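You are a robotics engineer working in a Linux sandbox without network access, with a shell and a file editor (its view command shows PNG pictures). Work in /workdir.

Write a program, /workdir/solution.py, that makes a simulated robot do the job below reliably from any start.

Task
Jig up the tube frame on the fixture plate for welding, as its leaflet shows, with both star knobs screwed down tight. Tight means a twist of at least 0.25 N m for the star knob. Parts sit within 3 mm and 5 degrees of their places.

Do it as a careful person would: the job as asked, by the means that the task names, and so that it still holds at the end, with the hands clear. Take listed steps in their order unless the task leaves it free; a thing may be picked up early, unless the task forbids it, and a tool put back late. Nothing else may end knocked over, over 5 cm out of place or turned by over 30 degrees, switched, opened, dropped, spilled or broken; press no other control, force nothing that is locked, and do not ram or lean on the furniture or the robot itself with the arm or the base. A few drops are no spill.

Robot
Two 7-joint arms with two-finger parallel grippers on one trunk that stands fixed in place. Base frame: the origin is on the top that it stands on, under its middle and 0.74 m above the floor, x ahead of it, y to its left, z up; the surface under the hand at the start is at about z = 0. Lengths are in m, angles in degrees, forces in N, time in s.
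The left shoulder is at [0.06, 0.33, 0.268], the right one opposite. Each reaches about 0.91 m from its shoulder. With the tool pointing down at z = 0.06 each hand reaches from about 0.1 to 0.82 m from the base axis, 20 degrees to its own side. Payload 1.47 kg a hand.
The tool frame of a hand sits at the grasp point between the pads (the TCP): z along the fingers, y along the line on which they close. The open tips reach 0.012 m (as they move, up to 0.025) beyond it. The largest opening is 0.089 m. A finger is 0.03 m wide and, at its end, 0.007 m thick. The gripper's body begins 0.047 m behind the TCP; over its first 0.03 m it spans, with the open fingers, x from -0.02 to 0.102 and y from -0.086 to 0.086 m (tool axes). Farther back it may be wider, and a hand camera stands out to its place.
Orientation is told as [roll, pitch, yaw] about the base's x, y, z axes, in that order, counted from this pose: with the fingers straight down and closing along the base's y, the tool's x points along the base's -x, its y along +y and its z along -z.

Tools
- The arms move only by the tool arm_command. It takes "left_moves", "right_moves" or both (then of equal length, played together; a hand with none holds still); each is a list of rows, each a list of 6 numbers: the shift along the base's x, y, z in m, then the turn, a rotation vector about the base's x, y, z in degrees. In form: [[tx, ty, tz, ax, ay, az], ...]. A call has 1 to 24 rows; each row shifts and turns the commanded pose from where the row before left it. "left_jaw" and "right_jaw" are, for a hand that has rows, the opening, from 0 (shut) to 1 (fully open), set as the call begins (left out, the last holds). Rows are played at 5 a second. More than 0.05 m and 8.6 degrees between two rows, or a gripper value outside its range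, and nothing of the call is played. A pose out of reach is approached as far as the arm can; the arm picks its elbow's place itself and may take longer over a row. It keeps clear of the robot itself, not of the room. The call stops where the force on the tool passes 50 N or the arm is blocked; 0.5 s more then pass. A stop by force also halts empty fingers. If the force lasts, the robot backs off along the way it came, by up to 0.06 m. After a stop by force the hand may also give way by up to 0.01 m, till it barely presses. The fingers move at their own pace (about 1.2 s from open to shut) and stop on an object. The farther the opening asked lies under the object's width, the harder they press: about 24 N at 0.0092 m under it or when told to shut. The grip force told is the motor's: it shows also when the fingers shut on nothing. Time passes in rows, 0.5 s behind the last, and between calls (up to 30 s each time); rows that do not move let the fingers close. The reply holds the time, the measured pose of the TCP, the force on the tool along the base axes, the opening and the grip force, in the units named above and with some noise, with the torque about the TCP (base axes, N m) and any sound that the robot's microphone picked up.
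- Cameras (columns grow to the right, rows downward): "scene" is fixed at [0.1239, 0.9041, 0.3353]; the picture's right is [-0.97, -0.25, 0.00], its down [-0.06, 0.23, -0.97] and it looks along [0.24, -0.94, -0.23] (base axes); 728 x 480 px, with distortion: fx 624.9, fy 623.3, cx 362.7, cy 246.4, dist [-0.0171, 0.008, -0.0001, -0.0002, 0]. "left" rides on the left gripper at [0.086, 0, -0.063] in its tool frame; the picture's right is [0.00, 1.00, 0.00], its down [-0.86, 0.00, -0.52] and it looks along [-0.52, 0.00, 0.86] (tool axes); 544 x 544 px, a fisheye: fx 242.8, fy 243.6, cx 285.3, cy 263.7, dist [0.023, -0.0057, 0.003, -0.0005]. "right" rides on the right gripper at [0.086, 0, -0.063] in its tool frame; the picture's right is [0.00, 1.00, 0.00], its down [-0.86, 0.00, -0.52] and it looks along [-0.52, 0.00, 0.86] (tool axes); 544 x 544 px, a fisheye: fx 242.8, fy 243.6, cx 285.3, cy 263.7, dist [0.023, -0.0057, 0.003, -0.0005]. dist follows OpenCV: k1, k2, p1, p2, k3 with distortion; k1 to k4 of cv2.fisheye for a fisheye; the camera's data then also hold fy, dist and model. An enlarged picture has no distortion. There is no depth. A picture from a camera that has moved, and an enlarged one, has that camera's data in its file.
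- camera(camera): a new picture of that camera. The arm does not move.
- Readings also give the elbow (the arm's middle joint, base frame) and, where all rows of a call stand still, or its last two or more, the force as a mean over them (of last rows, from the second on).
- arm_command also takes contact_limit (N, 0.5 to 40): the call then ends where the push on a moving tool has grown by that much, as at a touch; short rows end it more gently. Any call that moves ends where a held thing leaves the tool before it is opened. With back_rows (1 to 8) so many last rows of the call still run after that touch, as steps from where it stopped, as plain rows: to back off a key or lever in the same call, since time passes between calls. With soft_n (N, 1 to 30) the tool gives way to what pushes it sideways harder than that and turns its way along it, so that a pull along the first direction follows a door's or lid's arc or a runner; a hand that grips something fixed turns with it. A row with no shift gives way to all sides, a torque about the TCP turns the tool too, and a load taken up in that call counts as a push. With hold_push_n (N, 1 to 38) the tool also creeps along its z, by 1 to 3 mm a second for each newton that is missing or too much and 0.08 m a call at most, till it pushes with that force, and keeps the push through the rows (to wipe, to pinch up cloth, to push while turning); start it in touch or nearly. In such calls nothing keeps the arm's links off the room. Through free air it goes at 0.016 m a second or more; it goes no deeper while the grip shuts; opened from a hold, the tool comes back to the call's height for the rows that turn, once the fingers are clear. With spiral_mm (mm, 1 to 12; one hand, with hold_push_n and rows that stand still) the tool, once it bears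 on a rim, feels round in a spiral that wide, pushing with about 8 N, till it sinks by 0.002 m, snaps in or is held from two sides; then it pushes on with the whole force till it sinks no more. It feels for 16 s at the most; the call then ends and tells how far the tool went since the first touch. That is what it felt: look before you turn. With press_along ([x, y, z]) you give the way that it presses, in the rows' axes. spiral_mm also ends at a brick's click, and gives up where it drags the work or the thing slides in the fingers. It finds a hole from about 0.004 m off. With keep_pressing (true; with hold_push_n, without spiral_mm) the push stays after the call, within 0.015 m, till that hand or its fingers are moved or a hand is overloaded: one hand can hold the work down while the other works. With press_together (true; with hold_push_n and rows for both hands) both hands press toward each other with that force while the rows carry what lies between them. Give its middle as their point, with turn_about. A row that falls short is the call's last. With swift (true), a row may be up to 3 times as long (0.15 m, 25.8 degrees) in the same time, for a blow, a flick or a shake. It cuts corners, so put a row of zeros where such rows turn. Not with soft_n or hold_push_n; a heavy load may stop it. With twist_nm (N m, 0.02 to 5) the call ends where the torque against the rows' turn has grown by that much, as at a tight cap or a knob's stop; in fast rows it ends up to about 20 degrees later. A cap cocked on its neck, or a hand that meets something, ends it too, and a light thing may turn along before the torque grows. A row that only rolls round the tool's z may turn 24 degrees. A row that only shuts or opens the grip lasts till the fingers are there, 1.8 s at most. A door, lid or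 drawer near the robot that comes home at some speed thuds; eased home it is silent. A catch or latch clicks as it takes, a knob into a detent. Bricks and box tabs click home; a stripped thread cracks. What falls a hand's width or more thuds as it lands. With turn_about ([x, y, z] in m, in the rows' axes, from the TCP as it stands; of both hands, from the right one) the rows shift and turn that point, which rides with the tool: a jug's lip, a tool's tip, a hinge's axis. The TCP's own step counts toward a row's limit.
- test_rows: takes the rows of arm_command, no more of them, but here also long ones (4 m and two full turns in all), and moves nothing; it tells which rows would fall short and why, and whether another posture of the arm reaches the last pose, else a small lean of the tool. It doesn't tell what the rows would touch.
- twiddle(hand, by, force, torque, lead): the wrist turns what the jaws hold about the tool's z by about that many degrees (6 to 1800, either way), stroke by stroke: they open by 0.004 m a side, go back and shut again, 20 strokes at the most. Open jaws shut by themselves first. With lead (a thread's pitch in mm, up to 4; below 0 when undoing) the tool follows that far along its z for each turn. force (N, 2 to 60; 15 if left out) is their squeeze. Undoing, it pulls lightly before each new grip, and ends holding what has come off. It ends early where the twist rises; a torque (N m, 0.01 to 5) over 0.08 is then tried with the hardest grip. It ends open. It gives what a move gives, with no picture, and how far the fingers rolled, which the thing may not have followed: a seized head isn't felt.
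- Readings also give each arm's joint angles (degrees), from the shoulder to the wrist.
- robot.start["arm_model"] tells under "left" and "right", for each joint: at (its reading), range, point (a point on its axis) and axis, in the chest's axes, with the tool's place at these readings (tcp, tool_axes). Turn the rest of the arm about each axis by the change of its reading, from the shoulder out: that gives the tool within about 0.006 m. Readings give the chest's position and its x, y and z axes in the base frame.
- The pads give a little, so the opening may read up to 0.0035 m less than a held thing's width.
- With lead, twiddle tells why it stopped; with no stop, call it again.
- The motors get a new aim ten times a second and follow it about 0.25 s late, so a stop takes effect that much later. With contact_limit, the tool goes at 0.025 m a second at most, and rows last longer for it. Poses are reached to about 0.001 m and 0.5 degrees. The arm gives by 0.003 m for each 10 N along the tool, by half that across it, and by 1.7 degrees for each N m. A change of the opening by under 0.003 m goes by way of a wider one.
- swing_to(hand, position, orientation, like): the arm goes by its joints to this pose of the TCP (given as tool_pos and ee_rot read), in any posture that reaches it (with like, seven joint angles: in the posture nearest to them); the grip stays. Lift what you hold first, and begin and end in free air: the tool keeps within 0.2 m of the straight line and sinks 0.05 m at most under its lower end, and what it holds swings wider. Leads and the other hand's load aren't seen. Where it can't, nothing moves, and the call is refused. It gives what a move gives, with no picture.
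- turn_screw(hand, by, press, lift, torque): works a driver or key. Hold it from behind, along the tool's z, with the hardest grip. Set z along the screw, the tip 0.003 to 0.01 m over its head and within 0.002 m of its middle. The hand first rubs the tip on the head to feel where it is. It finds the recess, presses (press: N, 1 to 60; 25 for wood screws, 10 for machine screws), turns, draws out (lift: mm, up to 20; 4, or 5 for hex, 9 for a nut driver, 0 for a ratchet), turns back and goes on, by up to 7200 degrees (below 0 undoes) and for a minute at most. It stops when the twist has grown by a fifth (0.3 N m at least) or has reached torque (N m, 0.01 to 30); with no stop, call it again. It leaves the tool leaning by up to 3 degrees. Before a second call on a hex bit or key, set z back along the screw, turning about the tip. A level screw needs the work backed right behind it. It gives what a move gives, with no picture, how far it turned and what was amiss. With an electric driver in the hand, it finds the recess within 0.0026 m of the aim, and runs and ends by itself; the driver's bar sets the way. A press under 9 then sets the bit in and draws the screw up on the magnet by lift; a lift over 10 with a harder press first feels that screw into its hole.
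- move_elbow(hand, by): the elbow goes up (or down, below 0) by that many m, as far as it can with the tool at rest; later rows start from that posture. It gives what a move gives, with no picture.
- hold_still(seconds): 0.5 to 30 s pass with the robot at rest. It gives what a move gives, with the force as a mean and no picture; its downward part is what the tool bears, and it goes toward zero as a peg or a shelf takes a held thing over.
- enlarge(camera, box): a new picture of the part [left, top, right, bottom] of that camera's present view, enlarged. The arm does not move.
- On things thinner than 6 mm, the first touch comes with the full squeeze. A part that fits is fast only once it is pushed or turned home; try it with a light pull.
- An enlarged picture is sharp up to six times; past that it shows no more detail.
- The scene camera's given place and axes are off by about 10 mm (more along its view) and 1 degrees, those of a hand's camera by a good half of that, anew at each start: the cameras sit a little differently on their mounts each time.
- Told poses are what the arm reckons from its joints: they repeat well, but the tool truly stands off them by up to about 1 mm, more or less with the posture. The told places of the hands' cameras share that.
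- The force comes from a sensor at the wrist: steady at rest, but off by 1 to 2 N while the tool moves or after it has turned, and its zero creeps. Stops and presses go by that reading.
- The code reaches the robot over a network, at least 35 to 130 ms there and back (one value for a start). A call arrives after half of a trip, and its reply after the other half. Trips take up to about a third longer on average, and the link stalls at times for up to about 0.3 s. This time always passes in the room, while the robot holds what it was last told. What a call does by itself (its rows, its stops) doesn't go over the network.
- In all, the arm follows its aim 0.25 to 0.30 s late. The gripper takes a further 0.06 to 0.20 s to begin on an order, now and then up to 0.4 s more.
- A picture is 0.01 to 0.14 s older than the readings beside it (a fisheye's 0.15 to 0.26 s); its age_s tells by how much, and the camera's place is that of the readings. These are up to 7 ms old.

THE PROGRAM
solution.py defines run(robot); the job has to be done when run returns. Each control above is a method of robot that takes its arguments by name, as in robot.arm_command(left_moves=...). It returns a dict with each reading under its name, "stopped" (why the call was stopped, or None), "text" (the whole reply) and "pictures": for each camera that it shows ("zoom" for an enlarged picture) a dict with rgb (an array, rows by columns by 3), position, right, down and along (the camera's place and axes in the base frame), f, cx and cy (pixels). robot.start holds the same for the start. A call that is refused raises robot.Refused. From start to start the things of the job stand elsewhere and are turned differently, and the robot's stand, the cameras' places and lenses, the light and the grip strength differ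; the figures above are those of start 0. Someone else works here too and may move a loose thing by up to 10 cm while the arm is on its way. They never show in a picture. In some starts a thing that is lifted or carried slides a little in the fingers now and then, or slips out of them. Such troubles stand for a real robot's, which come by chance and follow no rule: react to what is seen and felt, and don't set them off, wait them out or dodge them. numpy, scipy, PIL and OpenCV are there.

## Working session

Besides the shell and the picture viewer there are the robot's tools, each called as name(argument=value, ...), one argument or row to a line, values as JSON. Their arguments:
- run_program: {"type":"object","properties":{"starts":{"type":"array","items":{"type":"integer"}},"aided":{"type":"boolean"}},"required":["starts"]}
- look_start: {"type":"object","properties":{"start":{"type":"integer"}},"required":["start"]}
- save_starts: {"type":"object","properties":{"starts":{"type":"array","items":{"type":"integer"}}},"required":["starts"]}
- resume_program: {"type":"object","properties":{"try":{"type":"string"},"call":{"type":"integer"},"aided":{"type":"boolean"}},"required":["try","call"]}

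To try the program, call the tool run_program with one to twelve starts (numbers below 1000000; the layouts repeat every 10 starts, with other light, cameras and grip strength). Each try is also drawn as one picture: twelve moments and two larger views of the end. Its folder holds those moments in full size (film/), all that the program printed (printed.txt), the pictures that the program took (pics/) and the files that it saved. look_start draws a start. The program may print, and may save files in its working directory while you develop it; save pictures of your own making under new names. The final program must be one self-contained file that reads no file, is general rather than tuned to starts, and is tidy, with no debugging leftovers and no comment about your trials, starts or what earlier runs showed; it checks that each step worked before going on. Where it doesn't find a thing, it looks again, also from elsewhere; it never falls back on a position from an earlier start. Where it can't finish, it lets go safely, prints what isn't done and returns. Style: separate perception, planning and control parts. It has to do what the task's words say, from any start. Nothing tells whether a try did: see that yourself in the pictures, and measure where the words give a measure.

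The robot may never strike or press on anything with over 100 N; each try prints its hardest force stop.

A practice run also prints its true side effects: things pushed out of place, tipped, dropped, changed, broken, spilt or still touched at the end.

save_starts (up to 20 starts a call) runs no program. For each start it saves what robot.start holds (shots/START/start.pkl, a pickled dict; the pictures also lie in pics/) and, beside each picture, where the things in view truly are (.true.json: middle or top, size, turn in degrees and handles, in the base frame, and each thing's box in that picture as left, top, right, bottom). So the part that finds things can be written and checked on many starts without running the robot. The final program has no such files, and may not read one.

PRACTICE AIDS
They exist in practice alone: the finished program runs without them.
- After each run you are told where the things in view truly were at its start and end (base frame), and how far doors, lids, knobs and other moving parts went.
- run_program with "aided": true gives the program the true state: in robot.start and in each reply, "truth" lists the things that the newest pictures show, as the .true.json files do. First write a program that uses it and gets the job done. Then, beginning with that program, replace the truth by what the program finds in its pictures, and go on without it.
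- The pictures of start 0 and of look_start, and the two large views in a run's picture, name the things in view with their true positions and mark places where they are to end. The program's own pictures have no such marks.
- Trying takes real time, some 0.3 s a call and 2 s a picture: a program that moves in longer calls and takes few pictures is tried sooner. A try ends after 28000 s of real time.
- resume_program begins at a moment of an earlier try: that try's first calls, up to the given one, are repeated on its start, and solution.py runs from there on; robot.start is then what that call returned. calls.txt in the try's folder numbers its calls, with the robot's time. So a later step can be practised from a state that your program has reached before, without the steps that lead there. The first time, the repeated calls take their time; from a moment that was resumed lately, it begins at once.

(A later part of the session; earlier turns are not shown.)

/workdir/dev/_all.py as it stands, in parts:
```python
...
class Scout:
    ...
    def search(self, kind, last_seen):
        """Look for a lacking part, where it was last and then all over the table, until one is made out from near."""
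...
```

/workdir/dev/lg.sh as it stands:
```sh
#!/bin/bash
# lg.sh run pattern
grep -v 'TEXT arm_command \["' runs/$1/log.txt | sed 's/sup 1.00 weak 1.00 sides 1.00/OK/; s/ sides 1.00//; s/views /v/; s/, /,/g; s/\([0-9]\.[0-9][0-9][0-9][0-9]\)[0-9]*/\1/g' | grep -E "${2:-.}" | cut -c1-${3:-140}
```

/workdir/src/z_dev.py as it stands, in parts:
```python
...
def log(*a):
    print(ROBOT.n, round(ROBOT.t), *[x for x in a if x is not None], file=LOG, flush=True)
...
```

run_program(
  starts=[24,25,26,27,28,29,30,31],
  aided=true,
)

```text
start 24: the program ran to its end; ended at 2216 s after 1500 calls; force stops 0; side effects: none; picture: runs/019_start24/film.png
truly, at the start (base frame, m): stop pin middle [0.227, -0.19, 0.029], turned -90.0 degrees; stop pin middle [0.227, -0.242, 0.029], turned -90.0 degrees; stop pin middle [0.227, -0.294, 0.029], turned -90.0 degrees; stop pin middle [0.279, -0.19, 0.029], turned -90.0 degrees; stop pin middle [0.279, -0.242, 0.029], turned -90.0 degrees; stop pin middle [0.279, -0.294, 0.029], turned -90.0 degrees; long tube middle [0.334, 0.208, 0.01], turned 6.0 degrees; short tube middle [0.352, 0.312, 0.01], turned -1.0 degrees; corner gusset middle [0.373, -0.202, 0.016], turned -90.0 degrees; clamp bar middle [0.442, -0.257, 0.006], turned 0.0 degrees; clamp washer middle [0.334, -0.21, 0.014], turned -90.0 degrees; long tube middle [0.312, 0.261, 0.01], turned 1.0 degrees; short tube middle [0.302, 0.359, 0.01], turned -4.0 degrees; corner gusset middle [0.373, -0.282, 0.016], turned -90.0 degrees; clamp bar middle [0.494, -0.233, 0.006], turned -2.0 degrees; clamp washer middle [0.334, -0.272, 0.014], turned -90.0 degrees
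truly, at the end (base frame, m): stop pin middle [0.327, 0.14, 0.039], turned -89.0 degrees; stop pin middle [0.227, 0.09, 0.039], turned -90.0 degrees; stop pin middle [0.227, -0.06, 0.039], turned -86.0 degrees; stop pin middle [0.427, -0.06, 0.039], turned -86.0 degrees; stop pin middle [0.427, 0.09, 0.039], turned -90.0 degrees; stop pin middle [0.327, -0.11, 0.039], turned -55.0 degrees; long tube middle [0.25, 0.016, 0.044], turned -90.0 degrees; short tube middle [0.327, -0.088, 0.044], turned 0.0 degrees; corner gusset middle [0.617, -0.244, 0.004], turned -75.0 degrees; clamp bar middle [0.489, -0.351, 0.006], turned -12.0 degrees; clamp washer middle [0.334, -0.21, 0.014], turned -90.0 degrees; long tube middle [0.405, 0.016, 0.044], turned 90.0 degrees; short tube middle [0.328, 0.118, 0.044], turned -180.0 degrees; corner gusset middle [0.377, -0.061, 0.038], turned 45.0 degrees; clamp bar middle [0.61, -0.205, 0.006], turned 60.0 degrees; clamp washer middle [0.334, -0.272, 0.014], turned -90.0 degrees
Trying again: the stop pin slipped out of the fingers.
Trying again: the stop pin slipped out of the fingers.
Trying again: the fingers met something on their way to the stop pin.
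Trying again: the corner gusset slipped out of the fingers.
Trying again: the fingers met something on their way to the corner gusset.
Trying again: the fingers met something on their way to the corner gusset.
Trying again: the fingers met something on their way to the corner gusset.
Trying again: the fingers met something on their way to the corner gusset.
Trying again: the fingers met something on their way to the corner gusset.
Trying again: the fingers met something on their way to the corner gusset.
Trying again: the fingers met something on their way to the corner gusset.
Trying again: the fingers met something on their way to the corner gusset.
Traceback (most recent call last):
  File "solution.py", line 2062, in run
    if not STATE: return plain_run(robot)
                         ~~~~~~~~~^^^^^^^
  File "solution.py", line 1994, in run
    job.work()
    ~~~~~~~~^^
  File "solution.py", line 1690, in work
    self.fill_all()
    ~~~~~~~~~~~~~^^
  File "solution.py", line 1701, in fill_all
    self.advance(place)
    ~~~~~~~~~~~~^^^^^^^
  File "solution.py", line 2075, in advance
    now[0] = self.bench.places.index(place); return plain_advance(self, place)
                                                    ~~~~~~~~~~~~~^^^^^^^^^^^^^
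  File "solution.py", line 1713, in advance
    self.scout.search(kind, spot)
    ~~~~~~~~~~~~~~~~~^^^^^^^^^^^^
  File "solution.py", line 1624, in search
    close = self.look_from(arm, close_eyes(middle), middle, kind.span + 0.025)
  File "solution.py", line 1595, in look_from
    if arm.can_reach(*route(arm.stance, stance)):
       ~~~~~~~~~~~~~^^^^^^^^^^^^^^^^^^^^^^^^^^^^
  File "solution.py", line 1420, in can_reach
    return "would fall short" not in self.robot.test_rows(**{f"{self.side}_moves": rows})["text"]
                                     ~~~~~~~~~~~~~~~~~~~~^^^^^^^^^^^^^^^^^^^^^^^^^^^^^^^^
  File "solution.py", line 2019, in call
    if s.n > s.cap or time.time() > s.end: raise SystemExit("CAP")
                                           ^^^^^^^^^^^^^^^^^^^^^^^
SystemExit: CAP

start 25: the program ran to its end; ended at 2253 s after 1500 calls; force stops 3, the hardest at 50 N; side effects: none; picture: runs/019_start25/film.png
truly, at the start (base frame, m): stop pin middle [0.227, -0.09, 0.029], turned -90.0 degrees; stop pin middle [0.227, -0.142, 0.029], turned -90.0 degrees; stop pin middle [0.227, -0.194, 0.029], turned -90.0 degrees; stop pin middle [0.279, -0.09, 0.029], turned -90.0 degrees; stop pin middle [0.279, -0.142, 0.029], turned -90.0 degrees; stop pin middle [0.279, -0.194, 0.029], turned -90.0 degrees; long tube middle [0.295, 0.309, 0.01], turned 0.0 degrees; short tube middle [0.307, 0.401, 0.01], turned -1.0 degrees; corner gusset middle [0.373, -0.102, 0.016], turned -90.0 degrees; clamp bar middle [0.45, -0.2, 0.006], turned -2.0 degrees; clamp washer middle [0.334, -0.11, 0.014], turned -90.0 degrees; long tube middle [0.317, 0.358, 0.01], turned 0.0 degrees; short tube middle [0.165, 0.463, 0.01], turned -2.0 degrees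; corner gusset middle [0.373, -0.182, 0.016], turned -90.0 degrees; clamp bar middle [0.509, -0.119, 0.006], turned 0.0 degrees; clamp washer middle [0.334, -0.172, 0.014], turned -90.0 degrees
truly, at the end (base frame, m): stop pin middle [0.327, 0.24, 0.039], turned -90.0 degrees; stop pin middle [0.227, 0.19, 0.039], turned -90.0 degrees; stop pin middle [0.227, 0.04, 0.039], turned -90.0 degrees; stop pin middle [0.327, -0.01, 0.039], turned -110.0 degrees; stop pin middle [0.427, 0.19, 0.039], turned -90.0 degrees; stop pin middle [0.427, 0.04, 0.039], turned -89.0 degrees; long tube middle [0.249, 0.115, 0.044], turned -90.0 degrees; short tube middle [0.328, 0.012, 0.044], turned 0.0 degrees; corner gusset middle [0.277, 0.19, 0.038], turned 45.0 degrees; clamp bar middle [0.327, 0.065, 0.06], turned -90.0 degrees; clamp washer middle [0.321, -0.107, 0.011], turned -83.0 degrees; long tube middle [0.405, 0.115, 0.044], turned 90.0 degrees; short tube middle [0.326, 0.218, 0.044], turned -180.0 degrees; corner gusset middle [0.376, 0.04, 0.038], turned 45.0 degrees; clamp bar middle [0.328, 0.165, 0.06], turned 90.0 degrees; clamp washer middle [0.341, -0.226, 0.005], turned -73.0 degrees
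Trying again: the stop pin slipped out of the fingers.
Trying again: the stop pin slipped out of the fingers.
Trying again: the long tube is not where it was.
Trying again: the corner gusset slipped out of the fingers.
Trying again: the clamp washer is not where it was.
Trying again: the fingers missed the clamp washer.
Trying again: the fingers missed the clamp washer.
Traceback (most recent call last):
  File "solution.py", line 2062, in run
    if not STATE: return plain_run(robot)
                         ~~~~~~~~~^^^^^^^
  File "solution.py", line 1994, in run
    job.work()
    ~~~~~~~~^^
  File "solution.py", line 1690, in work
    self.fill_all()
    ~~~~~~~~~~~~~^^
  File "solution.py", line 1701, in fill_all
    self.advance(place)
    ~~~~~~~~~~~~^^^^^^^
  File "solution.py", line 2075, in advance
    now[0] = self.bench.places.index(place); return plain_advance(self, place)
                                                    ~~~~~~~~~~~~~^^^^^^^^^^^^^
  File "solution.py", line 1713, in advance
    self.scout.search(kind, spot)
    ~~~~~~~~~~~~~~~~~^^^^^^^^^^^^
  File "solution.py", line 1624, in search
    close = self.look_from(arm, close_eyes(middle), middle, kind.span + 0.025)
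  File "solution.py", line 1595, in look_from
    if arm.can_reach(*route(arm.stance, stance)):
       ~~~~~~~~~~~~~^^^^^^^^^^^^^^^^^^^^^^^^^^^^
  File "solution.py", line 1420, in can_reach
    return "would fall short" not in self.robot.test_rows(**{f"{self.side}_moves": rows})["text"]
                                     ~~~~~~~~~~~~~~~~~~~~^^^^^^^^^^^^^^^^^^^^^^^^^^^^^^^^
  File "solution.py", line 2019, in call
    if s.n > s.cap or time.time() > s.end: raise SystemExit("CAP")
                                           ^^^^^^^^^^^^^^^^^^^^^^^
SystemExit: CAP

start 26: the program ran to its end; ended at 2030 s after 1204 calls; force stops 1, the hardest at 50 N; side effects: none; picture: runs/019_start26/film.png
truly, at the start (base frame, m): stop pin middle [0.227, -0.19, 0.029], turned -90.0 degrees; stop pin middle [0.227, -0.242, 0.029], turned -90.0 degrees; stop pin middle [0.227, -0.294, 0.029], turned -90.0 degrees; stop pin middle [0.279, -0.19, 0.029], turned -90.0 degrees; stop pin middle [0.279, -0.242, 0.029], turned -90.0 degrees; stop pin middle [0.279, -0.294, 0.029], turned -90.0 degrees; long tube middle [0.274, 0.213, 0.01], turned -3.0 degrees; short tube middle [0.317, 0.309, 0.01], turned 3.0 degrees; corner gusset middle [0.373, -0.202, 0.016], turned -90.0 degrees; clamp bar middle [0.44, -0.27, 0.006], turned 2.0 degrees; clamp washer middle [0.334, -0.21, 0.014], turned -90.0 degrees; long tube middle [0.317, 0.258, 0.01], turned 0.0 degrees; short tube middle [0.32, 0.349, 0.01], turned 0.0 degrees; corner gusset middle [0.373, -0.282, 0.016], turned -90.0 degrees; clamp bar middle [0.503, -0.29, 0.006], turned 1.0 degrees; clamp washer middle [0.334, -0.272, 0.014], turned -90.0 degrees
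truly, at the end (base frame, m): stop pin middle [0.427, -0.06, 0.039], turned -78.0 degrees; stop pin middle [0.227, 0.09, 0.039], turned -79.0 degrees; stop pin middle [0.327, -0.11, 0.039], turned -79.0 degrees; stop pin middle [0.327, 0.14, 0.039], turned -56.0 degrees; stop pin middle [0.427, 0.09, 0.039], turned -79.0 degrees; stop pin middle [0.227, -0.06, 0.039], turned -56.0 degrees; long tube middle [0.249, 0.015, 0.044], turned -90.0 degrees; short tube middle [0.325, -0.088, 0.044], turned -1.0 degrees; corner gusset middle [0.376, -0.061, 0.038], turned 44.0 degrees; clamp bar middle [0.327, -0.034, 0.06], turned 90.0 degrees; clamp washer middle [0.328, 0.065, 0.068], turned -90.0 degrees; long tube middle [0.404, 0.012, 0.044], turned 90.0 degrees; short tube middle [0.326, 0.118, 0.044], turned -179.0 degrees; corner gusset middle [0.278, 0.089, 0.038], turned -135.0 degrees; clamp bar middle [0.328, 0.065, 0.06], turned 90.0 degrees; clamp washer middle [0.326, -0.035, 0.068], turned -89.0 degrees
Trying again: the stop pin slipped out of the fingers.
Trying again: the fingers met something on their way to the stop pin.
Trying again: the fingers met something on their way to the stop pin.
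Trying again: the long tube slipped out of the fingers.
Trying again: the short tube did not go into its place.
Trying again: the long tube did not go into its place.
Trying again: the long tube is not where it was.
Trying again: the fingers met something on their way to the clamp bar.
Trying again: the clamp bar slipped out of the fingers.
The frame is jigged up.

start 27: the program ran to its end; ended at 1866 s after 1057 calls; force stops 0; side effects: none; picture: runs/019_start27/film.png
truly, at the start (base frame, m): stop pin middle [0.227, -0.19, 0.029], turned -90.0 degrees; stop pin middle [0.227, -0.242, 0.029], turned -90.0 degrees; stop pin middle [0.227, -0.294, 0.029], turned -90.0 degrees; stop pin middle [0.279, -0.19, 0.029], turned -90.0 degrees; stop pin middle [0.279, -0.242, 0.029], turned -90.0 degrees; stop pin middle [0.279, -0.294, 0.029], turned -90.0 degrees; long tube middle [0.191, 0.193, 0.01], turned 0.0 degrees; short tube middle [0.246, 0.31, 0.01], turned -5.0 degrees; corner gusset middle [0.373, -0.202, 0.016], turned -90.0 degrees; clamp bar middle [0.444, -0.257, 0.006], turned 1.0 degrees; clamp washer middle [0.334, -0.21, 0.014], turned -90.0 degrees; long tube middle [0.282, 0.258, 0.01], turned -4.0 degrees; short tube middle [0.306, 0.359, 0.01], turned -1.0 degrees; corner gusset middle [0.373, -0.282, 0.016], turned -90.0 degrees; clamp bar middle [0.505, -0.294, 0.006], turned 0.0 degrees; clamp washer middle [0.334, -0.272, 0.014], turned -90.0 degrees
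truly, at the end (base frame, m): stop pin middle [0.327, 0.14, 0.039], turned -90.0 degrees; stop pin middle [0.427, -0.06, 0.039], turned -89.0 degrees; stop pin middle [0.327, -0.11, 0.039], turned -91.0 degrees; stop pin middle [0.427, 0.09, 0.039], turned -51.0 degrees; stop pin middle [0.227, 0.09, 0.039], turned -99.0 degrees; stop pin middle [0.227, -0.06, 0.039], turned -79.0 degrees; long tube middle [0.249, 0.015, 0.044], turned -90.0 degrees; short tube middle [0.326, -0.088, 0.044], turned 0.0 degrees; corner gusset middle [0.377, -0.06, 0.038], turned 45.0 degrees; clamp bar middle [0.328, 0.065, 0.06], turned 90.0 degrees; clamp washer middle [0.326, 0.066, 0.068], turned -90.0 degrees; long tube middle [0.405, 0.015, 0.044], turned 90.0 degrees; short tube middle [0.327, 0.118, 0.044], turned 0.0 degrees; corner gusset middle [0.277, 0.091, 0.038], turned -135.0 degrees; clamp bar middle [0.327, -0.035, 0.06], turned -90.0 degrees; clamp washer middle [0.326, -0.035, 0.068], turned -88.0 degrees
Trying again: the stop pin slipped out of the fingers.
Trying again: the short tube slipped out of the fingers.
Trying again: the clamp washer slipped out of the fingers.
Trying again: the star knob slipped out of the fingers.
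Trying again: the left arm did not get through: None.
Trying again: the star knob did not go into its place.
The frame is jigged up.

start 28: the program ran to its end; ended at 1058 s after 624 calls; force stops 0; side effects: none; picture: runs/019_start28/film.png
truly, at the start (base frame, m): stop pin middle [0.227, -0.19, 0.029], turned -90.0 degrees; stop pin middle [0.227, -0.242, 0.029], turned -90.0 degrees; stop pin middle [0.227, -0.294, 0.029], turned -90.0 degrees; stop pin middle [0.279, -0.19, 0.029], turned -90.0 degrees; stop pin middle [0.279, -0.242, 0.029], turned -90.0 degrees; stop pin middle [0.279, -0.294, 0.029], turned -90.0 degrees; long tube middle [0.292, 0.212, 0.01], turned -3.0 degrees; short tube middle [0.264, 0.301, 0.01], turned -4.0 degrees; corner gusset middle [0.373, -0.202, 0.016], turned -90.0 degrees; clamp bar middle [0.445, -0.26, 0.006], turned -3.0 degrees; clamp washer middle [0.334, -0.21, 0.014], turned -90.0 degrees; long tube middle [0.317, 0.258, 0.01], turned 0.0 degrees; short tube middle [0.268, 0.359, 0.01], turned 3.0 degrees; corner gusset middle [0.373, -0.282, 0.016], turned -90.0 degrees; clamp bar middle [0.498, -0.252, 0.006], turned 6.0 degrees; clamp washer middle [0.334, -0.272, 0.014], turned -90.0 degrees
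truly, at the end (base frame, m): stop pin middle [0.427, 0.09, 0.039], turned -90.0 degrees; stop pin middle [0.227, -0.242, 0.029], turned -90.0 degrees; stop pin middle [0.227, -0.294, 0.029], turned -90.0 degrees; stop pin middle [0.327, 0.14, 0.039], turned -90.0 degrees; stop pin middle [0.16, -0.065, 0.023], turned 8.0 degrees; stop pin middle [0.279, -0.294, 0.029], turned -90.0 degrees; long tube middle [0.292, 0.212, 0.01], turned -3.0 degrees; short tube middle [0.264, 0.301, 0.01], turned -4.0 degrees; corner gusset middle [0.373, -0.202, 0.016], turned -90.0 degrees; clamp bar middle [0.445, -0.26, 0.006], turned -3.0 degrees; clamp washer middle [0.334, -0.21, 0.014], turned -90.0 degrees; long tube middle [0.317, 0.258, 0.01], turned 0.0 degrees; short tube middle [0.268, 0.359, 0.01], turned 3.0 degrees; corner gusset middle [0.373, -0.282, 0.016], turned -90.0 degrees; clamp bar middle [0.498, -0.252, 0.006], turned 6.0 degrees; clamp washer middle [0.334, -0.272, 0.014], turned -90.0 degrees
Trying again: the stop pin slipped out of the fingers.
Trying again: the right arm did not get through: None.
Trying again: the hands cannot get at the stop pin.
Trying again: the right arm did not get through: None.
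Trying again: the right arm did not get through: None.
Trying again: the right arm did not get through: None.
Trying again: the right arm did not get through: None.
Trying again: the right arm did not get through: None.
Trying again: the right arm did not get through: None.
Trying again: the right arm did not get through: None.
Trying again: the right arm did not get through: None.
Trying again: the right arm did not get through: None.
Trying again: the right arm did not get through: None.
Trying again: the fingers missed the stop pin.
Trying again: the fingers missed the stop pin.
Giving up: no way was found to fit a stop pin.
Not in place: stop pin, stop pin, stop pin, stop pin, long tube, long tube, short tube, short tube, corner gusset, corner gusset, clamp bar, clamp bar, clamp washer, clamp washer, star knob, star knob

start 29: the program ran to its end; ended at 1541 s after 908 calls; force stops 3, the hardest at 50 N; side effects: none; picture: runs/019_start29/film.png
truly, at the start (base frame, m): stop pin middle [0.227, -0.19, 0.029], turned -90.0 degrees; stop pin middle [0.227, -0.242, 0.029], turned -90.0 degrees; stop pin middle [0.227, -0.294, 0.029], turned -90.0 degrees; stop pin middle [0.279, -0.19, 0.029], turned -90.0 degrees; stop pin middle [0.279, -0.242, 0.029], turned -90.0 degrees; stop pin middle [0.279, -0.294, 0.029], turned -90.0 degrees; long tube middle [0.311, 0.214, 0.01], turned 2.0 degrees; short tube middle [0.213, 0.306, 0.01], turned 1.0 degrees; corner gusset middle [0.373, -0.202, 0.016], turned -90.0 degrees; clamp bar middle [0.445, -0.221, 0.006], turned 3.0 degrees; clamp washer middle [0.334, -0.21, 0.014], turned -90.0 degrees; long tube middle [0.3, 0.259, 0.01], turned -1.0 degrees; short tube middle [0.291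, 0.36, 0.01], turned -2.0 degrees; corner gusset middle [0.373, -0.282, 0.016], turned -90.0 degrees; clamp bar middle [0.501, -0.21, 0.006], turned 5.0 degrees; clamp washer middle [0.334, -0.272, 0.014], turned -90.0 degrees
truly, at the end (base frame, m): stop pin middle [0.427, 0.09, 0.039], turned -88.0 degrees; stop pin middle [0.427, -0.06, 0.039], turned -89.0 degrees; stop pin middle [0.327, -0.11, 0.039], turned -90.0 degrees; stop pin middle [0.327, 0.14, 0.039], turned -90.0 degrees; stop pin middle [0.227, 0.09, 0.039], turned -87.0 degrees; stop pin middle [0.227, -0.06, 0.039], turned -91.0 degrees; long tube middle [0.249, 0.015, 0.044], turned -90.0 degrees; short tube middle [0.326, -0.088, 0.044], turned 0.0 degrees; corner gusset middle [0.377, -0.06, 0.038], turned 45.0 degrees; clamp bar middle [0.327, 0.065, 0.06], turned 90.0 degrees; clamp washer middle [0.328, 0.065, 0.068], turned -91.0 degrees; long tube middle [0.404, 0.015, 0.044], turned 90.0 degrees; short tube middle [0.327, 0.118, 0.044], turned -180.0 degrees; corner gusset middle [0.277, 0.09, 0.038], turned -135.0 degrees; clamp bar middle [0.327, -0.035, 0.06], turned 90.0 degrees; clamp washer middle [0.326, -0.034, 0.068], turned -91.0 degrees
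Trying again: the stop pin slipped out of the fingers.
Trying again: the short tube slipped out of the fingers.
Trying again: the short tube slipped out of the fingers.
Trying again: the clamp bar is not where it was.
Trying again: the left arm did not get through: stopped in row 3 (left hand): the force on the tool passed its limit at 50 N (the readings are from after the stop); the commanded pose is now the measured one.
Also, the left arm did not get through: stopped in row 2 (left hand): the force on the tool passed its limit at 50 N (the readings are from after the stop); the commanded pose is now the measured one.
Trying again: the left arm did not get through: None.
Trying again: the left arm did not get through: stopped in row 3 (left hand): the force on the tool passed its limit at 50 N (the readings are from after the stop); the commanded pose is now the measured one.
Also, the star knob slipped out of the fingers.
The frame is jigged up.

start 30: the program ran to its end; ended at 1970 s after 1158 calls; force stops 0; side effects: none; picture: runs/019_start30/film.png
truly, at the start (base frame, m): stop pin middle [0.227, -0.19, 0.029], turned -90.0 degrees; stop pin middle [0.227, -0.242, 0.029], turned -90.0 degrees; stop pin middle [0.227, -0.294, 0.029], turned -90.0 degrees; stop pin middle [0.279, -0.19, 0.029], turned -90.0 degrees; stop pin middle [0.279, -0.242, 0.029], turned -90.0 degrees; stop pin middle [0.279, -0.294, 0.029], turned -90.0 degrees; long tube middle [0.309, 0.207, 0.01], turned 7.0 degrees; short tube middle [0.27, 0.313, 0.01], turned 0.0 degrees; corner gusset middle [0.373, -0.202, 0.016], turned -90.0 degrees; clamp bar middle [0.441, -0.27, 0.006], turned -1.0 degrees; clamp washer middle [0.334, -0.21, 0.014],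 turned -90.0 degrees; long tube middle [0.304, 0.26, 0.01], turned -1.0 degrees; short tube middle [0.292, 0.354, 0.01], turned 0.0 degrees; corner gusset middle [0.373, -0.282, 0.016], turned -90.0 degrees; clamp bar middle [0.498, -0.279, 0.006], turned 8.0 degrees; clamp washer middle [0.334, -0.266, 0.014], turned -92.0 degrees
truly, at the end (base frame, m): stop pin middle [0.427, 0.09, 0.039], turned -90.0 degrees; stop pin middle [0.427, -0.06, 0.039], turned -90.0 degrees; stop pin middle [0.327, -0.11, 0.039], turned 121.0 degrees; stop pin middle [0.327, 0.14, 0.039], turned -90.0 degrees; stop pin middle [0.227, 0.09, 0.039], turned -90.0 degrees; stop pin middle [0.227, -0.06, 0.039], turned -90.0 degrees; long tube middle [0.249, 0.015, 0.044], turned -90.0 degrees; short tube middle [0.327, -0.088, 0.044], turned -1.0 degrees; corner gusset middle [0.377, -0.06, 0.038], turned 45.0 degrees; clamp bar middle [0.328, 0.065, 0.06], turned -90.0 degrees; clamp washer middle [0.327, 0.066, 0.068], turned -90.0 degrees; long tube middle [0.405, 0.015, 0.044], turned -90.0 degrees; short tube middle [0.328, 0.118, 0.044], turned 180.0 degrees; corner gusset middle [0.278, 0.091, 0.038], turned -135.0 degrees; clamp bar middle [0.327, -0.034, 0.06], turned 91.0 degrees; clamp washer middle [0.327, -0.035, 0.068], turned -96.0 degrees
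Trying again: the stop pin slipped out of the fingers.
Trying again: the stop pin slipped out of the fingers.
Trying again: the fingers met something on their way to the stop pin.
Trying again: the fingers met something on their way to the stop pin.
Trying again: the fingers met something on their way to the stop pin.
Trying again: the long tube slipped out of the fingers.
Trying again: the long tube slipped out of the fingers.
Trying again: the corner gusset slipped out of the fingers.
Trying again: the clamp washer slipped out of the fingers.
Trying again: the star knob slipped out of the fingers.
The frame is jigged up.

start 31: the program ran to its end; ended at 1528 s after 838 calls; force stops 0; side effects: none; picture: runs/019_start31/film.png
truly, at the start (base frame, m): stop pin middle [0.227, -0.19, 0.029], turned -90.0 degrees; stop pin middle [0.227, -0.242, 0.029], turned -90.0 degrees; stop pin middle [0.227, -0.294, 0.029], turned -90.0 degrees; stop pin middle [0.279, -0.19, 0.029], turned -90.0 degrees; stop pin middle [0.279, -0.242, 0.029], turned -90.0 degrees; stop pin middle [0.279, -0.294, 0.029], turned -90.0 degrees; long tube middle [0.301, 0.207, 0.01], turned 8.0 degrees; short tube middle [0.331, 0.316, 0.01], turned -2.0 degrees; corner gusset middle [0.373, -0.202, 0.016], turned -90.0 degrees; clamp bar middle [0.439, -0.29, 0.006], turned -6.0 degrees; clamp washer middle [0.334, -0.21, 0.014], turned -90.0 degrees; long tube middle [0.317, 0.258, 0.01], turned 0.0 degrees; short tube middle [0.292, 0.354, 0.01], turned 0.0 degrees; corner gusset middle [0.373, -0.282, 0.016], turned -90.0 degrees; clamp bar middle [0.504, -0.261, 0.006], turned -3.0 degrees; clamp washer middle [0.334, -0.272, 0.014], turned -90.0 degrees
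truly, at the end (base frame, m): stop pin middle [0.427, 0.09, 0.039], turned -89.0 degrees; stop pin middle [0.427, -0.06, 0.039], turned 109.0 degrees; stop pin middle [0.327, -0.11, 0.039], turned -90.0 degrees; stop pin middle [0.327, 0.14, 0.039], turned -85.0 degrees; stop pin middle [0.227, 0.09, 0.039], turned -79.0 degrees; stop pin middle [0.227, -0.06, 0.039], turned -90.0 degrees; long tube middle [0.249, 0.016, 0.044], turned 90.0 degrees; short tube middle [0.328, -0.088, 0.044], turned -2.0 degrees; corner gusset middle [0.376, -0.061, 0.038], turned 43.0 degrees; clamp bar middle [0.328, 0.065, 0.06], turned -90.0 degrees; clamp washer middle [0.327, 0.066, 0.068], turned -90.0 degrees; long tube middle [0.404, 0.016, 0.044], turned 90.0 degrees; short tube middle [0.326, 0.118, 0.044], turned -1.0 degrees; corner gusset middle [0.277, 0.091, 0.038], turned -135.0 degrees; clamp bar middle [0.327, -0.035, 0.06], turned -90.0 degrees; clamp washer middle [0.327, -0.034, 0.068], turned -89.0 degrees
Trying again: the stop pin slipped out of the fingers.
Trying again: the long tube slipped out of the fingers.
Trying again: the short tube slipped out of the fingers.
Trying again: the fingers met something on their way to the star knob.
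Trying again: the fingers met something on their way to the star knob.
The frame is jigged up.
```

```bash
cd /workdir; dev/lg.sh 019_start28 . 230 | awk '$1>=76' | grep -v "close TRUE" | head -64
```

```text
76 135   inspect ([-0.25,0.75,0.21],-0.0,0.0) OK v1
76 135 STEP 2 stop pin 1
76 135   options right 80
77 135   chose right [279.0,-243.6,54.6,0.0,0.0,0.0] [226.2,88.3,65.2,0.0,0.0,0.1] 0
79 139   before grasp ([0.13,0.13,0.43],-0.0,0.0) OK v1 0.031 0.021
83 144   down [0.4,0.1,0.4,0.1,0.1,-0.0] False [ 0.  -0.1  0.3]
84 145   shut 0.0248 0.025
86 150 DROP stop pin [247.8,-49.3,152.6,-0.2,-0.2,-0.2]
88 153 MISHAP the stop pin slipped out of the fingers
89 154 STEP 2 stop pin 2
101 162 SEARCH stop pin [0.24  0.005 0.152] TRUE [([245,84,47],90)]
101 162   strays stop pin 4 [([244,45,36],28,'m0.68 s0.58 w0.34'),([244,79,47],120,'m0.65 s0.56 w0.31'),([231,95,36],36,'m0.64 s0.54 w0.36')]
113 188 SEARCH stop pin [ 0.19  -0.097  0.03 ] TRUE [([245,84,47],90)]
113 188   strays stop pin 4 [([240,55,31],13,'m0.83 s0.70 w0.44'),([76,-258,37],160,'m0.83 s0.68 w0.50'),([328,-272,32],173,'m0.77 s0.63 w0.48')]
128 219   strays stop pin 5 [([250,77,40],28,'m0.84 s0.67 w0.55'),([248,42,45],93,'m0.84 s0.66 w0.58'),([236,67,31],24,'m0.78 s0.63 w0.50')]
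134 234   strays stop pin 2 [([52,-264,65],29,'m1.01 s0.82 w0.64'),([85,-259,79],150,'m0.86 s0.68 w0.58'),([95,-264,44],58,'m0.77 s0.65 w0.38')]
134 234   options right 0
134 234   options left 0
134 234   options right 55
144 234   options left 55
145 253 MOVE [167.3,-227.8,169.6,0.0,0.0,15.6] [360.0,-386.6,280.0,0.0,0.0,0.0] [-0.3  0.2 -0.2] [  73.6  -83.9  -24.3  173.3  -24.1   90.  -124.7]
145 253 MISHAP the right arm did not get through: None
148 258 STEP 2 stop pin 3
148 258   options right 0
148 258   options left 0
148 258   options right 55
158 258   options left 55
169 273   options right 0
169 273   options left 0
169 273 MISHAP the hands cannot get at the stop pin
172 279 STEP 2 stop pin 4
180 292 MOVE [-20.5,-179.6,176.6,0.0,0.2,-158.7] [-82.3,-170.9,177.0,0.0,0.0,-205.0] [0.8 0.5 0.5] [ 76.6 -80.8  33.3 168.8  32.6  90.   61.5]
180 292 MISHAP the right arm did not get through: None
183 299 STEP 2 stop pin 5
190 309 MOVE [-21.1,-179.3,177.2,0.1,0.0,-158.6] [-82.3,-170.9,177.0,0.0,0.0,-205.0] [0.7 0.6 0.5] [ 75.7 -80.9  33.6 168.6  33.   90.5  60.7]
190 309 MISHAP the right arm did not get through: None
193 316 STEP 2 stop pin 6
200 325 MOVE [7.8,-183.1,177.6,-0.1,-0.1,-137.7] [-82.3,-170.9,177.0,0.0,0.0,-205.0] [0.6 0.4 0.5] [ 63.  -88.6  33.9 169.6  34.3  97.2  26.7]
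200 325 MISHAP the right arm did not get through: None
203 331 STEP 2 stop pin 7
210 340 MOVE [7.9,-182.6,177.4,-0.2,0.0,-138.3] [-82.3,-170.9,177.0,0.0,0.0,-205.0] [0.8 0.4 0.6] [ 62.7 -88.9  34.1 169.7  34.6  97.4  26.9]
210 340 MISHAP the right arm did not get through: None
213 347 STEP 2 stop pin 8
220 356 MOVE [-24.1,-178.5,177.2,0.2,-0.2,-161.4] [-82.3,-170.9,177.0,0.0,0.0,-205.0] [0.6 0.4 0.7] [ 75.4 -80.6  34.3 168.2  33.9  90.6  63.4]
220 356 MISHAP the right arm did not get through: None
223 364 STEP 2 stop pin 9
230 373 MOVE [-24.9,-178.2,176.8,0.0,-0.2,-161.4] [-82.3,-170.9,177.0,0.0,0.0,-205.0] [0.8 0.4 0.5] [ 75.7 -80.6  34.3 168.3  33.9  90.3  63.7]
230 373 MISHAP the right arm did not get through: None
233 380 STEP 2 stop pin 10
240 390 MOVE [-23.5,-178.3,177.5,0.0,-0.2,-161.8] [-82.3,-170.9,177.0,0.0,0.0,-205.0] [0.8 0.5 0.6] [ 75.5 -80.7  34.  168.4  33.7  90.5  63.9]
240 390 MISHAP the right arm did not get through: None
243 398 STEP 2 stop pin 11
250 407 MOVE [-24.9,-178.7,176.2,0.0,-0.2,-161.3] [-82.3,-170.9,177.0,0.0,0.0,-205.0] [0.5 0.5 0.8] [ 75.6 -80.8  34.4 168.4  34.1  90.5  63.6]
250 407 MISHAP the right arm did not get through: None
253 414 STEP 2 stop pin 12
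260 424 MOVE [-24.9,-179.0,176.6,0.0,0.0,-161.4] [-82.3,-170.9,177.0,0.0,0.0,-205.0] [0.6 0.6 0.8] [ 75.7 -81.   34.6 168.4  34.1  90.6  63.7]
260 424 MISHAP the right arm did not get through: None
263 431 STEP 2 stop pin 13
270 441 MOVE [-21.3,-179.4,176.6,0.2,-0.1,-158.8] [-82.3,-170.9,177.0,0.0,0.0,-205.0] [0.6 0.7 0.7] [ 76.8 -80.   33.  168.7  32.4  89.7  61.8]
270 441 MISHAP the right arm did not get through: None
273 449 STEP 2 stop pin 14
279 451 SEARCH stop pin [ 0.052 -0.264  0.065] TRUE [([245,84,47],90)]
279 451   strays stop pin 1 []
288 458 SEARCH stop pin [ 0.19  -0.307  0.03 ] TRUE [([245,84,47],90)]
```

View /workdir/runs/019_start28/film.png

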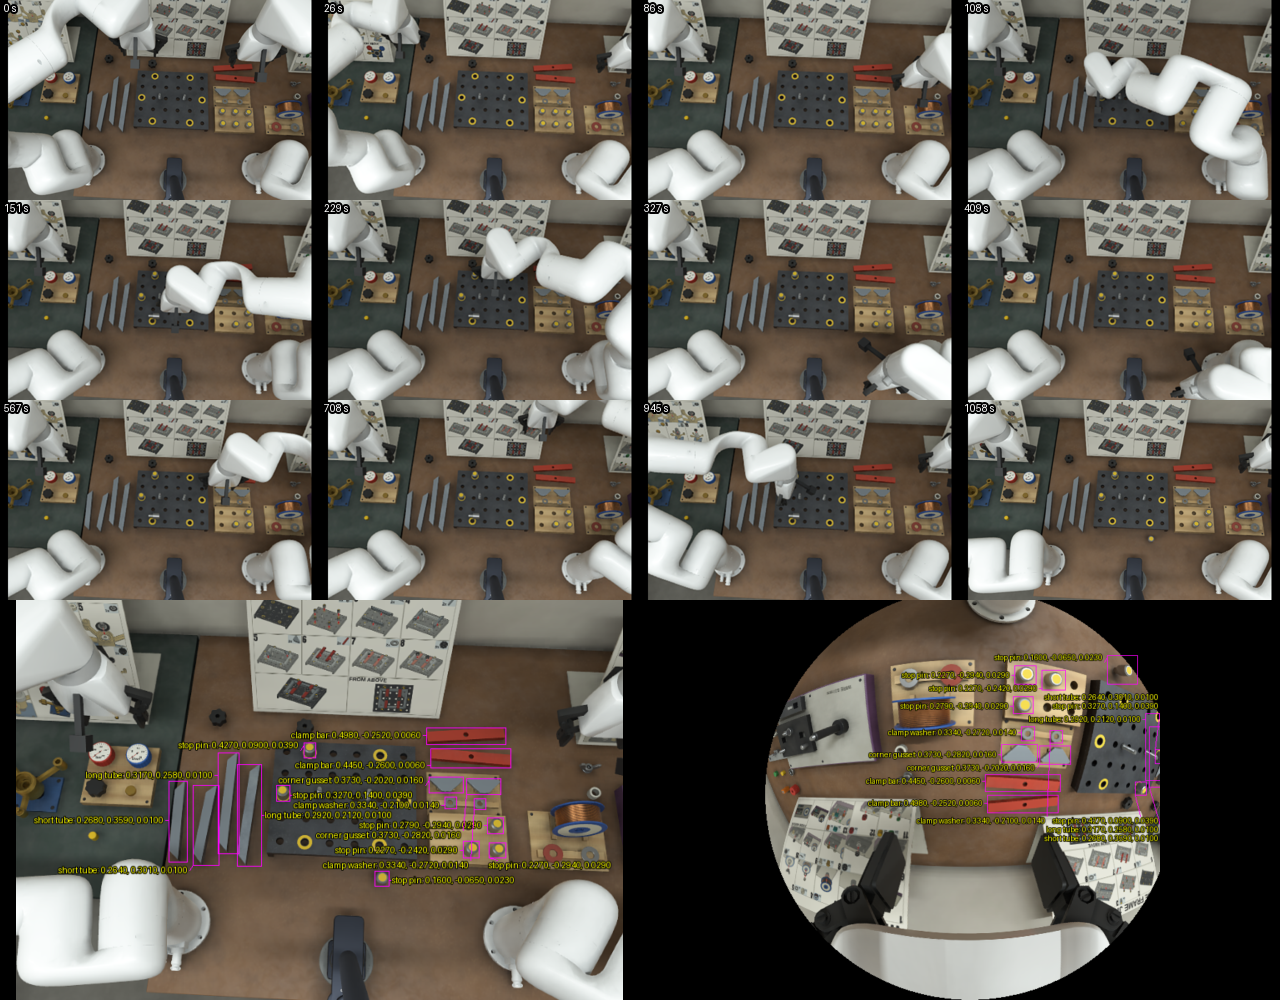

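```bash
cd /workdir && cat > dev/srch.py <<'EOF'
import sys,re,ast,numpy as np
for run in sys.argv[1:]:
    out=[]; true=None; kind=None
    for l in open(f'/workdir/runs/{run}/log.txt'):
        n=l.split()[0] if l.split() else ''
        if ' SEARCH ' in l or '  close TRUE' in l:
            true=ast.literal_eval(l[l.index('TRUE')+5:]); close='close' in l
            if not close: kind=re.search(r'SEARCH (\w+ \w+)',l).group(1)
        elif ' strays ' in l:
            fits=ast.literal_eval(l[l.index('['):]); s='-'
            for k,f in enumerate(fits):
                for t in true:
                    if np.linalg.norm(np.subtract(f[0],t[0]))<9 and s=='-': s='%d:%s(%d/%d)'%(k,f[2][1:5],f[1],t[1])
            bad=[f for f in fits if all(np.linalg.norm(np.subtract(f[0],t[0]))>=9 for t in true)]
            out.append(('\n  %s %s R '%(n,kind.split()[0 if 'tube' in kind else 1]) if not close else ' C ')+s+('!%s'%bad[0][2][1:5] if bad and float(bad[0][2][1:5])>0.9 else ''))
    print(run,''.join(out).replace('\n  ',' | '))
EOF
python3 dev/srch.py 019_start{24,25,26,27,28,29,30,31}
```

```text
019_start24  | 61 pin R 0:1.23(98/98) C 0:1.24(98/98) | 103 pin R 0:1.19(1/0) C 0:1.25(0/0) | 227 pin R - | 239 pin R - C - | 266 pin R - C - | 290 pin R 0:0.93(90/90) C 0:1.03(90/90) | 351 pin R 0:1.20(6/0) C 0:1.30(0/0) | 383 pin R 0:1.20(4/0) C 0:1.30(0/0) | 573 gusset R 0:1.25(1/180)!1.09 C 0:1.14(2/180) | 619 gusset R 0:1.30(1/180)!1.05 C 0:1.20(1/180) | 665 gusset R 0:1.29(1/180) C 0:1.12(2/180) | 711 gusset R 0:1.30(1/180)!1.00 C 0:1.20(1/180) | 757 gusset R 0:1.30(1/180) C 0:1.28(1/180) | 838 gusset R 0:1.29(10/169)!1.10 C 0:1.18(168/169) | 887 gusset R 0:1.30(6/173)!0.98 C 0:1.22(7/173) | 934 gusset R 0:1.30(2/180)!0.95 C 0:1.30(1/180) | 981 gusset R 0:1.30(1/180)!1.05 C 0:1.30(1/180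) | 1028 gusset R 0:1.30(1/180)!1.01 C 0:1.17(0/180) | 1074 gusset R 0:1.30(2/180)!0.92 C 0:1.30(0/180) | 1121 gusset R 0:1.30(1/180) C 0:1.29(1/180) | 1171 gusset R 0:1.30(1/180)!1.01 C 0:1.21(1/180) | 1220 gusset R 0:1.30(1/180) C 0:1.20(1/180) | 1270 gusset R 0:1.26(2/180) C 0:1.20(1/180) | 1317 gusset R 0:1.30(2/180) C 0:1.15(1/180) | 1363 gusset R 0:1.30(2/180) C 0:1.19(1/180) | 1410 gusset R 0:1.26(2/180) C 0:1.11(2/180) | 1457 gusset R 0:1.29(2/180) C 0:1.07(0/180) | 1500 gusset R 0:1.30(1/180)
019_start25  | 48 short R - C - | 75 short R -!1.01 C - C - | 118 short R - | 129 short R - | 142 short R - | 154 short R -!1.01 C - | 182 short R - | 192 short R -!0.97 C - C - C - | 247 short R 0:1.30(1/0)!1.00 C 0:1.30(0/0) | 289 pin R - | 301 pin R - C 0:1.11(89/90) | 494 pin R 0:0.85(89/90) C 0:1.06(89/90) | 529 pin R 0:0.93(89/90) C 0:1.13(89/90) | 574 pin R 0:1.21(1/0) C 0:1.30(0/0) | 615 pin R 0:1.06(89/90) C 0:1.23(90/90) | 661 pin R 0:1.18(5/0) C 0:1.11(0/0) | 714 long R 0:1.30(1/0) C 0:1.30(1/0) | 866 gusset R 0:1.26(22/158)!1.03 C 0:1.24(22/158)!0.91 | 962 gusset R 0:1.28(18/20)!1.00 C 0:1.24(20/20) | 1008 gusset R 0:1.30(1/180)!0.92 C 0:1.23(1/180) | 1085 gusset R 0:1.30(1/180) C 0:1.13(1/180) | 1216 washer R 0:1.23(22/23) C 0:1.13(157/23) | 1262 washer R 0:1.18(19/21) C 0:1.14(18/21)!0.91 | 1309 washer R 0:1.27(13/14)!0.95 C 0:1.15(14/14)!1.06 | 1358 washer R 0:1.19(20/21)!0.92 C 0:1.14(21/21) | 1404 washer R 1:1.12(23/25)!1.15 C -!0.98 | 1454 washer R -!1.06 C -!0.97 | 1500 washer R -!1.01
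019_start26  | 81 pin R 0:1.22(1/0) C 0:1.13(2/0) | 122 pin R 0:1.16(6/0)!1.05 C 0:1.16(1/0) | 177 pin R 0:1.25(2/0) C 0:1.30(0/0) | 286 pin R 0:1.25(6/0) C 0:1.29(1/0) | 349 long R 0:1.29(1/0) C 0:1.29(1/0) | 538 short R 0:1.28(0/0) C 0:1.30(0/0) | 643 long R 0:1.30(1/0) C 0:1.30(1/0) | 881 long R 0:1.10(2/0) C 0:1.15(2/0) | 966 bar R 0:1.30(0/0) C 0:1.30(0/0) | 1021 bar R 0:1.30(9/10) C 0:1.29(9/10)
019_start27  | 62 pin R 0:0.99(90/90) C 0:1.17(89/90) | 105 pin R 0:1.03(7/0) C 0:1.30(0/0) | 363 short R 0:1.30(89/90) C 0:1.30(90/90) | 478 short R 0:1.28(1/180) C 0:1.30(0/180) | 635 gusset R 1:0.80(2/0)!0.92 C - C 0:0.93(1/0) | 765 washer R 0:1.21(2/0) C 0:1.25(179/0) | 866 knob R -!1.04 C -!1.19 | 1002 knob R -!1.14 C -!1.25
019_start28  | 101 pin R 1:0.65(120/90) | 113 pin R - C - C -!1.01 | 279 pin R - | 288 pin R - C - C - C - | 345 pin R -!0.92 C - C - | 378 pin R - | 391 pin R 0:1.17(90/90) C - | 410 pin R - C - C - | 453 pin R - C -!0.92 | 474 pin R - | 486 pin R -!1.00 C - C -!0.98 | 540 pin R - C 0:1.21(90/90) | 579 pin R 0:1.11(91/91) C 0:1.19(90/91)
019_start29  | 81 pin R 0:1.16(2/0) C 0:1.28(0/0) | 287 short R 0:1.29(0/0) C 0:1.30(0/0) | 366 short R 0:1.28(1/0) C 0:1.30(0/0) | 579 bar R 0:1.30(1/0) C 0:1.30(0/0) | 739 knob R -!1.23 C -!1.23 | 866 knob R -!1.07 C -!1.13
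019_start30  | 159 pin R 0:1.02(178/180) C 0:1.07(178/180)!0.95 | 193 pin R 0:0.94(89/90) C 0:1.22(89/90) | 231 pin R 1:0.77(89/90) C - C 0:1.13(89/90) | 276 pin R 0:1.19(3/0) C 0:1.30(0/0) | 319 pin R 0:1.18(7/0) C 0:1.30(0/0) | 360 pin R 0:1.21(5/0) C 0:1.30(0/0) | 401 pin R 0:1.16(5/0) C 0:1.30(0/0) | 467 long R 0:1.30(1/0) C 0:1.26(2/0) | 542 long R 0:0.98(89/90) C 0:0.95(90/90) | 602 long R 0:1.30(0/180) C 0:1.30(1/180) | 796 gusset R 0:1.25(178/0)!0.91 C 0:1.20(1/0) | 876 gusset R 0:0.93(165/0) C 0:0.94(3/0) | 990 washer R 0:1.28(2/0) C 0:1.26(1/0) | 1063 knob R -!1.24 C -!1.19
019_start31  | 122 pin R 0:1.03(80/81) C 0:1.26(80/81) | 165 pin R 0:1.16(6/0)!0.98 C 0:1.29(0/0) | 269 long R 0:1.30(91/90) C 0:1.30(91/90) | 316 long R 0:1.30(0/180) C 0:1.30(1/180) | 443 short R 0:1.30(1/180) C 0:1.30(0/180) | 713 knob R -!1.18 C -!1.17 | 745 knob R -!1.14 C -!1.21 | 783 knob R -!1.23 C -!1.15
```

```bash
cd /workdir && dev/lg.sh 019_start24 . 200 | awk '$1>=555 && $1<=1000' | grep -v "close TRUE\|review\|strays\|options" | head -64
```

```text
555 841 TEXT arm_command ['hardest press of base,trunk or arm so far: 39 N']
555 841   down [0.7,0.3,0.3,0.1,0.1,0.1] False [0.  0.2 0.2]
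556 842 TEXT arm_command ['hardest press of base,trunk or arm so far: 39 N']
556 842   shut 0.032 0.0318
557 843 TEXT arm_command ['hardest press of base,trunk or arm so far: 39 N']
558 844 TEXT arm_command ['hardest press of base,trunk or arm so far: 39 N']
558 844 DROP corner gusset [372.9,-200.9,100.3,-0.1,-0.1,-89.7]
559 845 TEXT arm_command ['hardest press of base,trunk or arm so far: 39 N']
560 847 TEXT arm_command ['hardest press of base,trunk or arm so far: 39 N']
560 847 MISHAP the corner gusset slipped out of the fingers
561 848 TEXT arm_command ['hardest press of base,trunk or arm so far: 39 N']
561 848 STEP 10 corner gusset 2
563 849 TEXT arm_command ['hardest press of base,trunk or arm so far: 39 N']
566 851 TEXT arm_command ['hardest press of base,trunk or arm so far: 39 N']
569 853 TEXT arm_command ['hardest press of base,trunk or arm so far: 39 N']
572 855 TEXT arm_command ['hardest press of base,trunk or arm so far: 39 N']
573 855 SEARCH corner gusset [ 0.373 -0.176  0.128] TRUE [([406,-200,8],180)]
575 876 TEXT arm_command ['hardest press of base,trunk or arm so far: 39 N']
578 878 TEXT arm_command ['hardest press of base,trunk or arm so far: 39 N']
581 880 TEXT arm_command ['hardest press of base,trunk or arm so far: 39 N']
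584 882 TEXT arm_command ['hardest press of base,trunk or arm so far: 39 N']
587 883 TEXT arm_command ['hardest press of base,trunk or arm so far: 39 N']
590 892 TEXT arm_command ['hardest press of base,trunk or arm so far: 39 N']
593 894 TEXT arm_command ['hardest press of base,trunk or arm so far: 39 N']
596 896 TEXT arm_command ['hardest press of base,trunk or arm so far: 39 N']
599 898 TEXT arm_command ['hardest press of base,trunk or arm so far: 39 N']
601 898   chose right [405.6,-199.2,36.5,0.0,0.0,-85.0] [405.6,-174.2,36.5,0.0,0.0,-85.0] 0
602 902 TEXT arm_command ['hardest press of base,trunk or arm so far: 39 N']
603 902 TEXT arm_command ['hardest press of base,trunk or arm so far: 39 N']
604 904 TEXT arm_command ['hardest press of base,trunk or arm so far: 39 N']
605 905 TEXT arm_command ['hardest press of base,trunk or arm so far: 39 N']
605 905   drag from [0.8,0.2,-0.2,-0.5,0.1,0.1]
606 907 TEXT arm_command ['hardest press of base,trunk or arm so far: 39 N']
606 907   dragged [1.5,24.8,-0.3,0.1,0.1,0.0] [0.0,25.0,0.0,0.0,0.0,0.0] [-0.9 -3.2  9.4]
607 908 TEXT arm_command ['hardest press of base,trunk or arm so far: 39 N']
607 908 STEP 10 corner gusset 3
609 910 TEXT arm_command ['hardest press of base,trunk or arm so far: 39 N']
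612 912 TEXT arm_command ['hardest press of base,trunk or arm so far: 39 N']
615 914 TEXT arm_command ['hardest press of base,trunk or arm so far: 39 N']
618 916 TEXT arm_command ['hardest press of base,trunk or arm so far: 39 N']
619 916 SEARCH corner gusset [ 0.407 -0.174  0.036] TRUE [([406,-176,8],180)]
621 934 TEXT arm_command ['hardest press of base,trunk or arm so far: 39 N']
624 936 TEXT arm_command ['hardest press of base,trunk or arm so far: 39 N']
627 938 TEXT arm_command ['hardest press of base,trunk or arm so far: 39 N']
630 940 TEXT arm_command ['hardest press of base,trunk or arm so far: 39 N']
633 942 TEXT arm_command ['hardest press of base,trunk or arm so far: 39 N']
636 950 TEXT arm_command ['hardest press of base,trunk or arm so far: 39 N']
639 952 TEXT arm_command ['hardest press of base,trunk or arm so far: 39 N']
642 954 TEXT arm_command ['hardest press of base,trunk or arm so far: 39 N']
645 956 TEXT arm_command ['hardest press of base,trunk or arm so far: 39 N']
647 956   chose right [406.5,-175.5,36.2,0.0,0.0,-85.0] [406.5,-200.5,36.2,0.0,0.0,-85.0] 0
648 960 TEXT arm_command ['hardest press of base,trunk or arm so far: 39 N']
649 961 TEXT arm_command ['hardest press of base,trunk or arm so far: 39 N']
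650 962 TEXT arm_command ['hardest press of base,trunk or arm so far: 39 N']
651 964 TEXT arm_command ['hardest press of base,trunk or arm so far: 39 N']
651 964   drag from [0.3,-0.1,0.1,-0.1,0.0,0.1]
652 965 TEXT arm_command ['hardest press of base,trunk or arm so far: 39 N']
652 965   dragged [0.7,-22.8,0.1,0.1,0.2,0.2] [0.0,-25.0,0.0,0.0,0.0,0.0] [-0.5  3.2  8.1]
653 966 TEXT arm_command ['hardest press of base,trunk or arm so far: 39 N']
653 966 STEP 10 corner gusset 4
655 968 TEXT arm_command ['hardest press of base,trunk or arm so far: 39 N']
658 970 TEXT arm_command ['hardest press of base,trunk or arm so far: 39 N']
661 972 TEXT arm_command ['hardest press of base,trunk or arm so far: 39 N']
664 974 TEXT arm_command ['hardest press of base,trunk or arm so far: 39 N']
```

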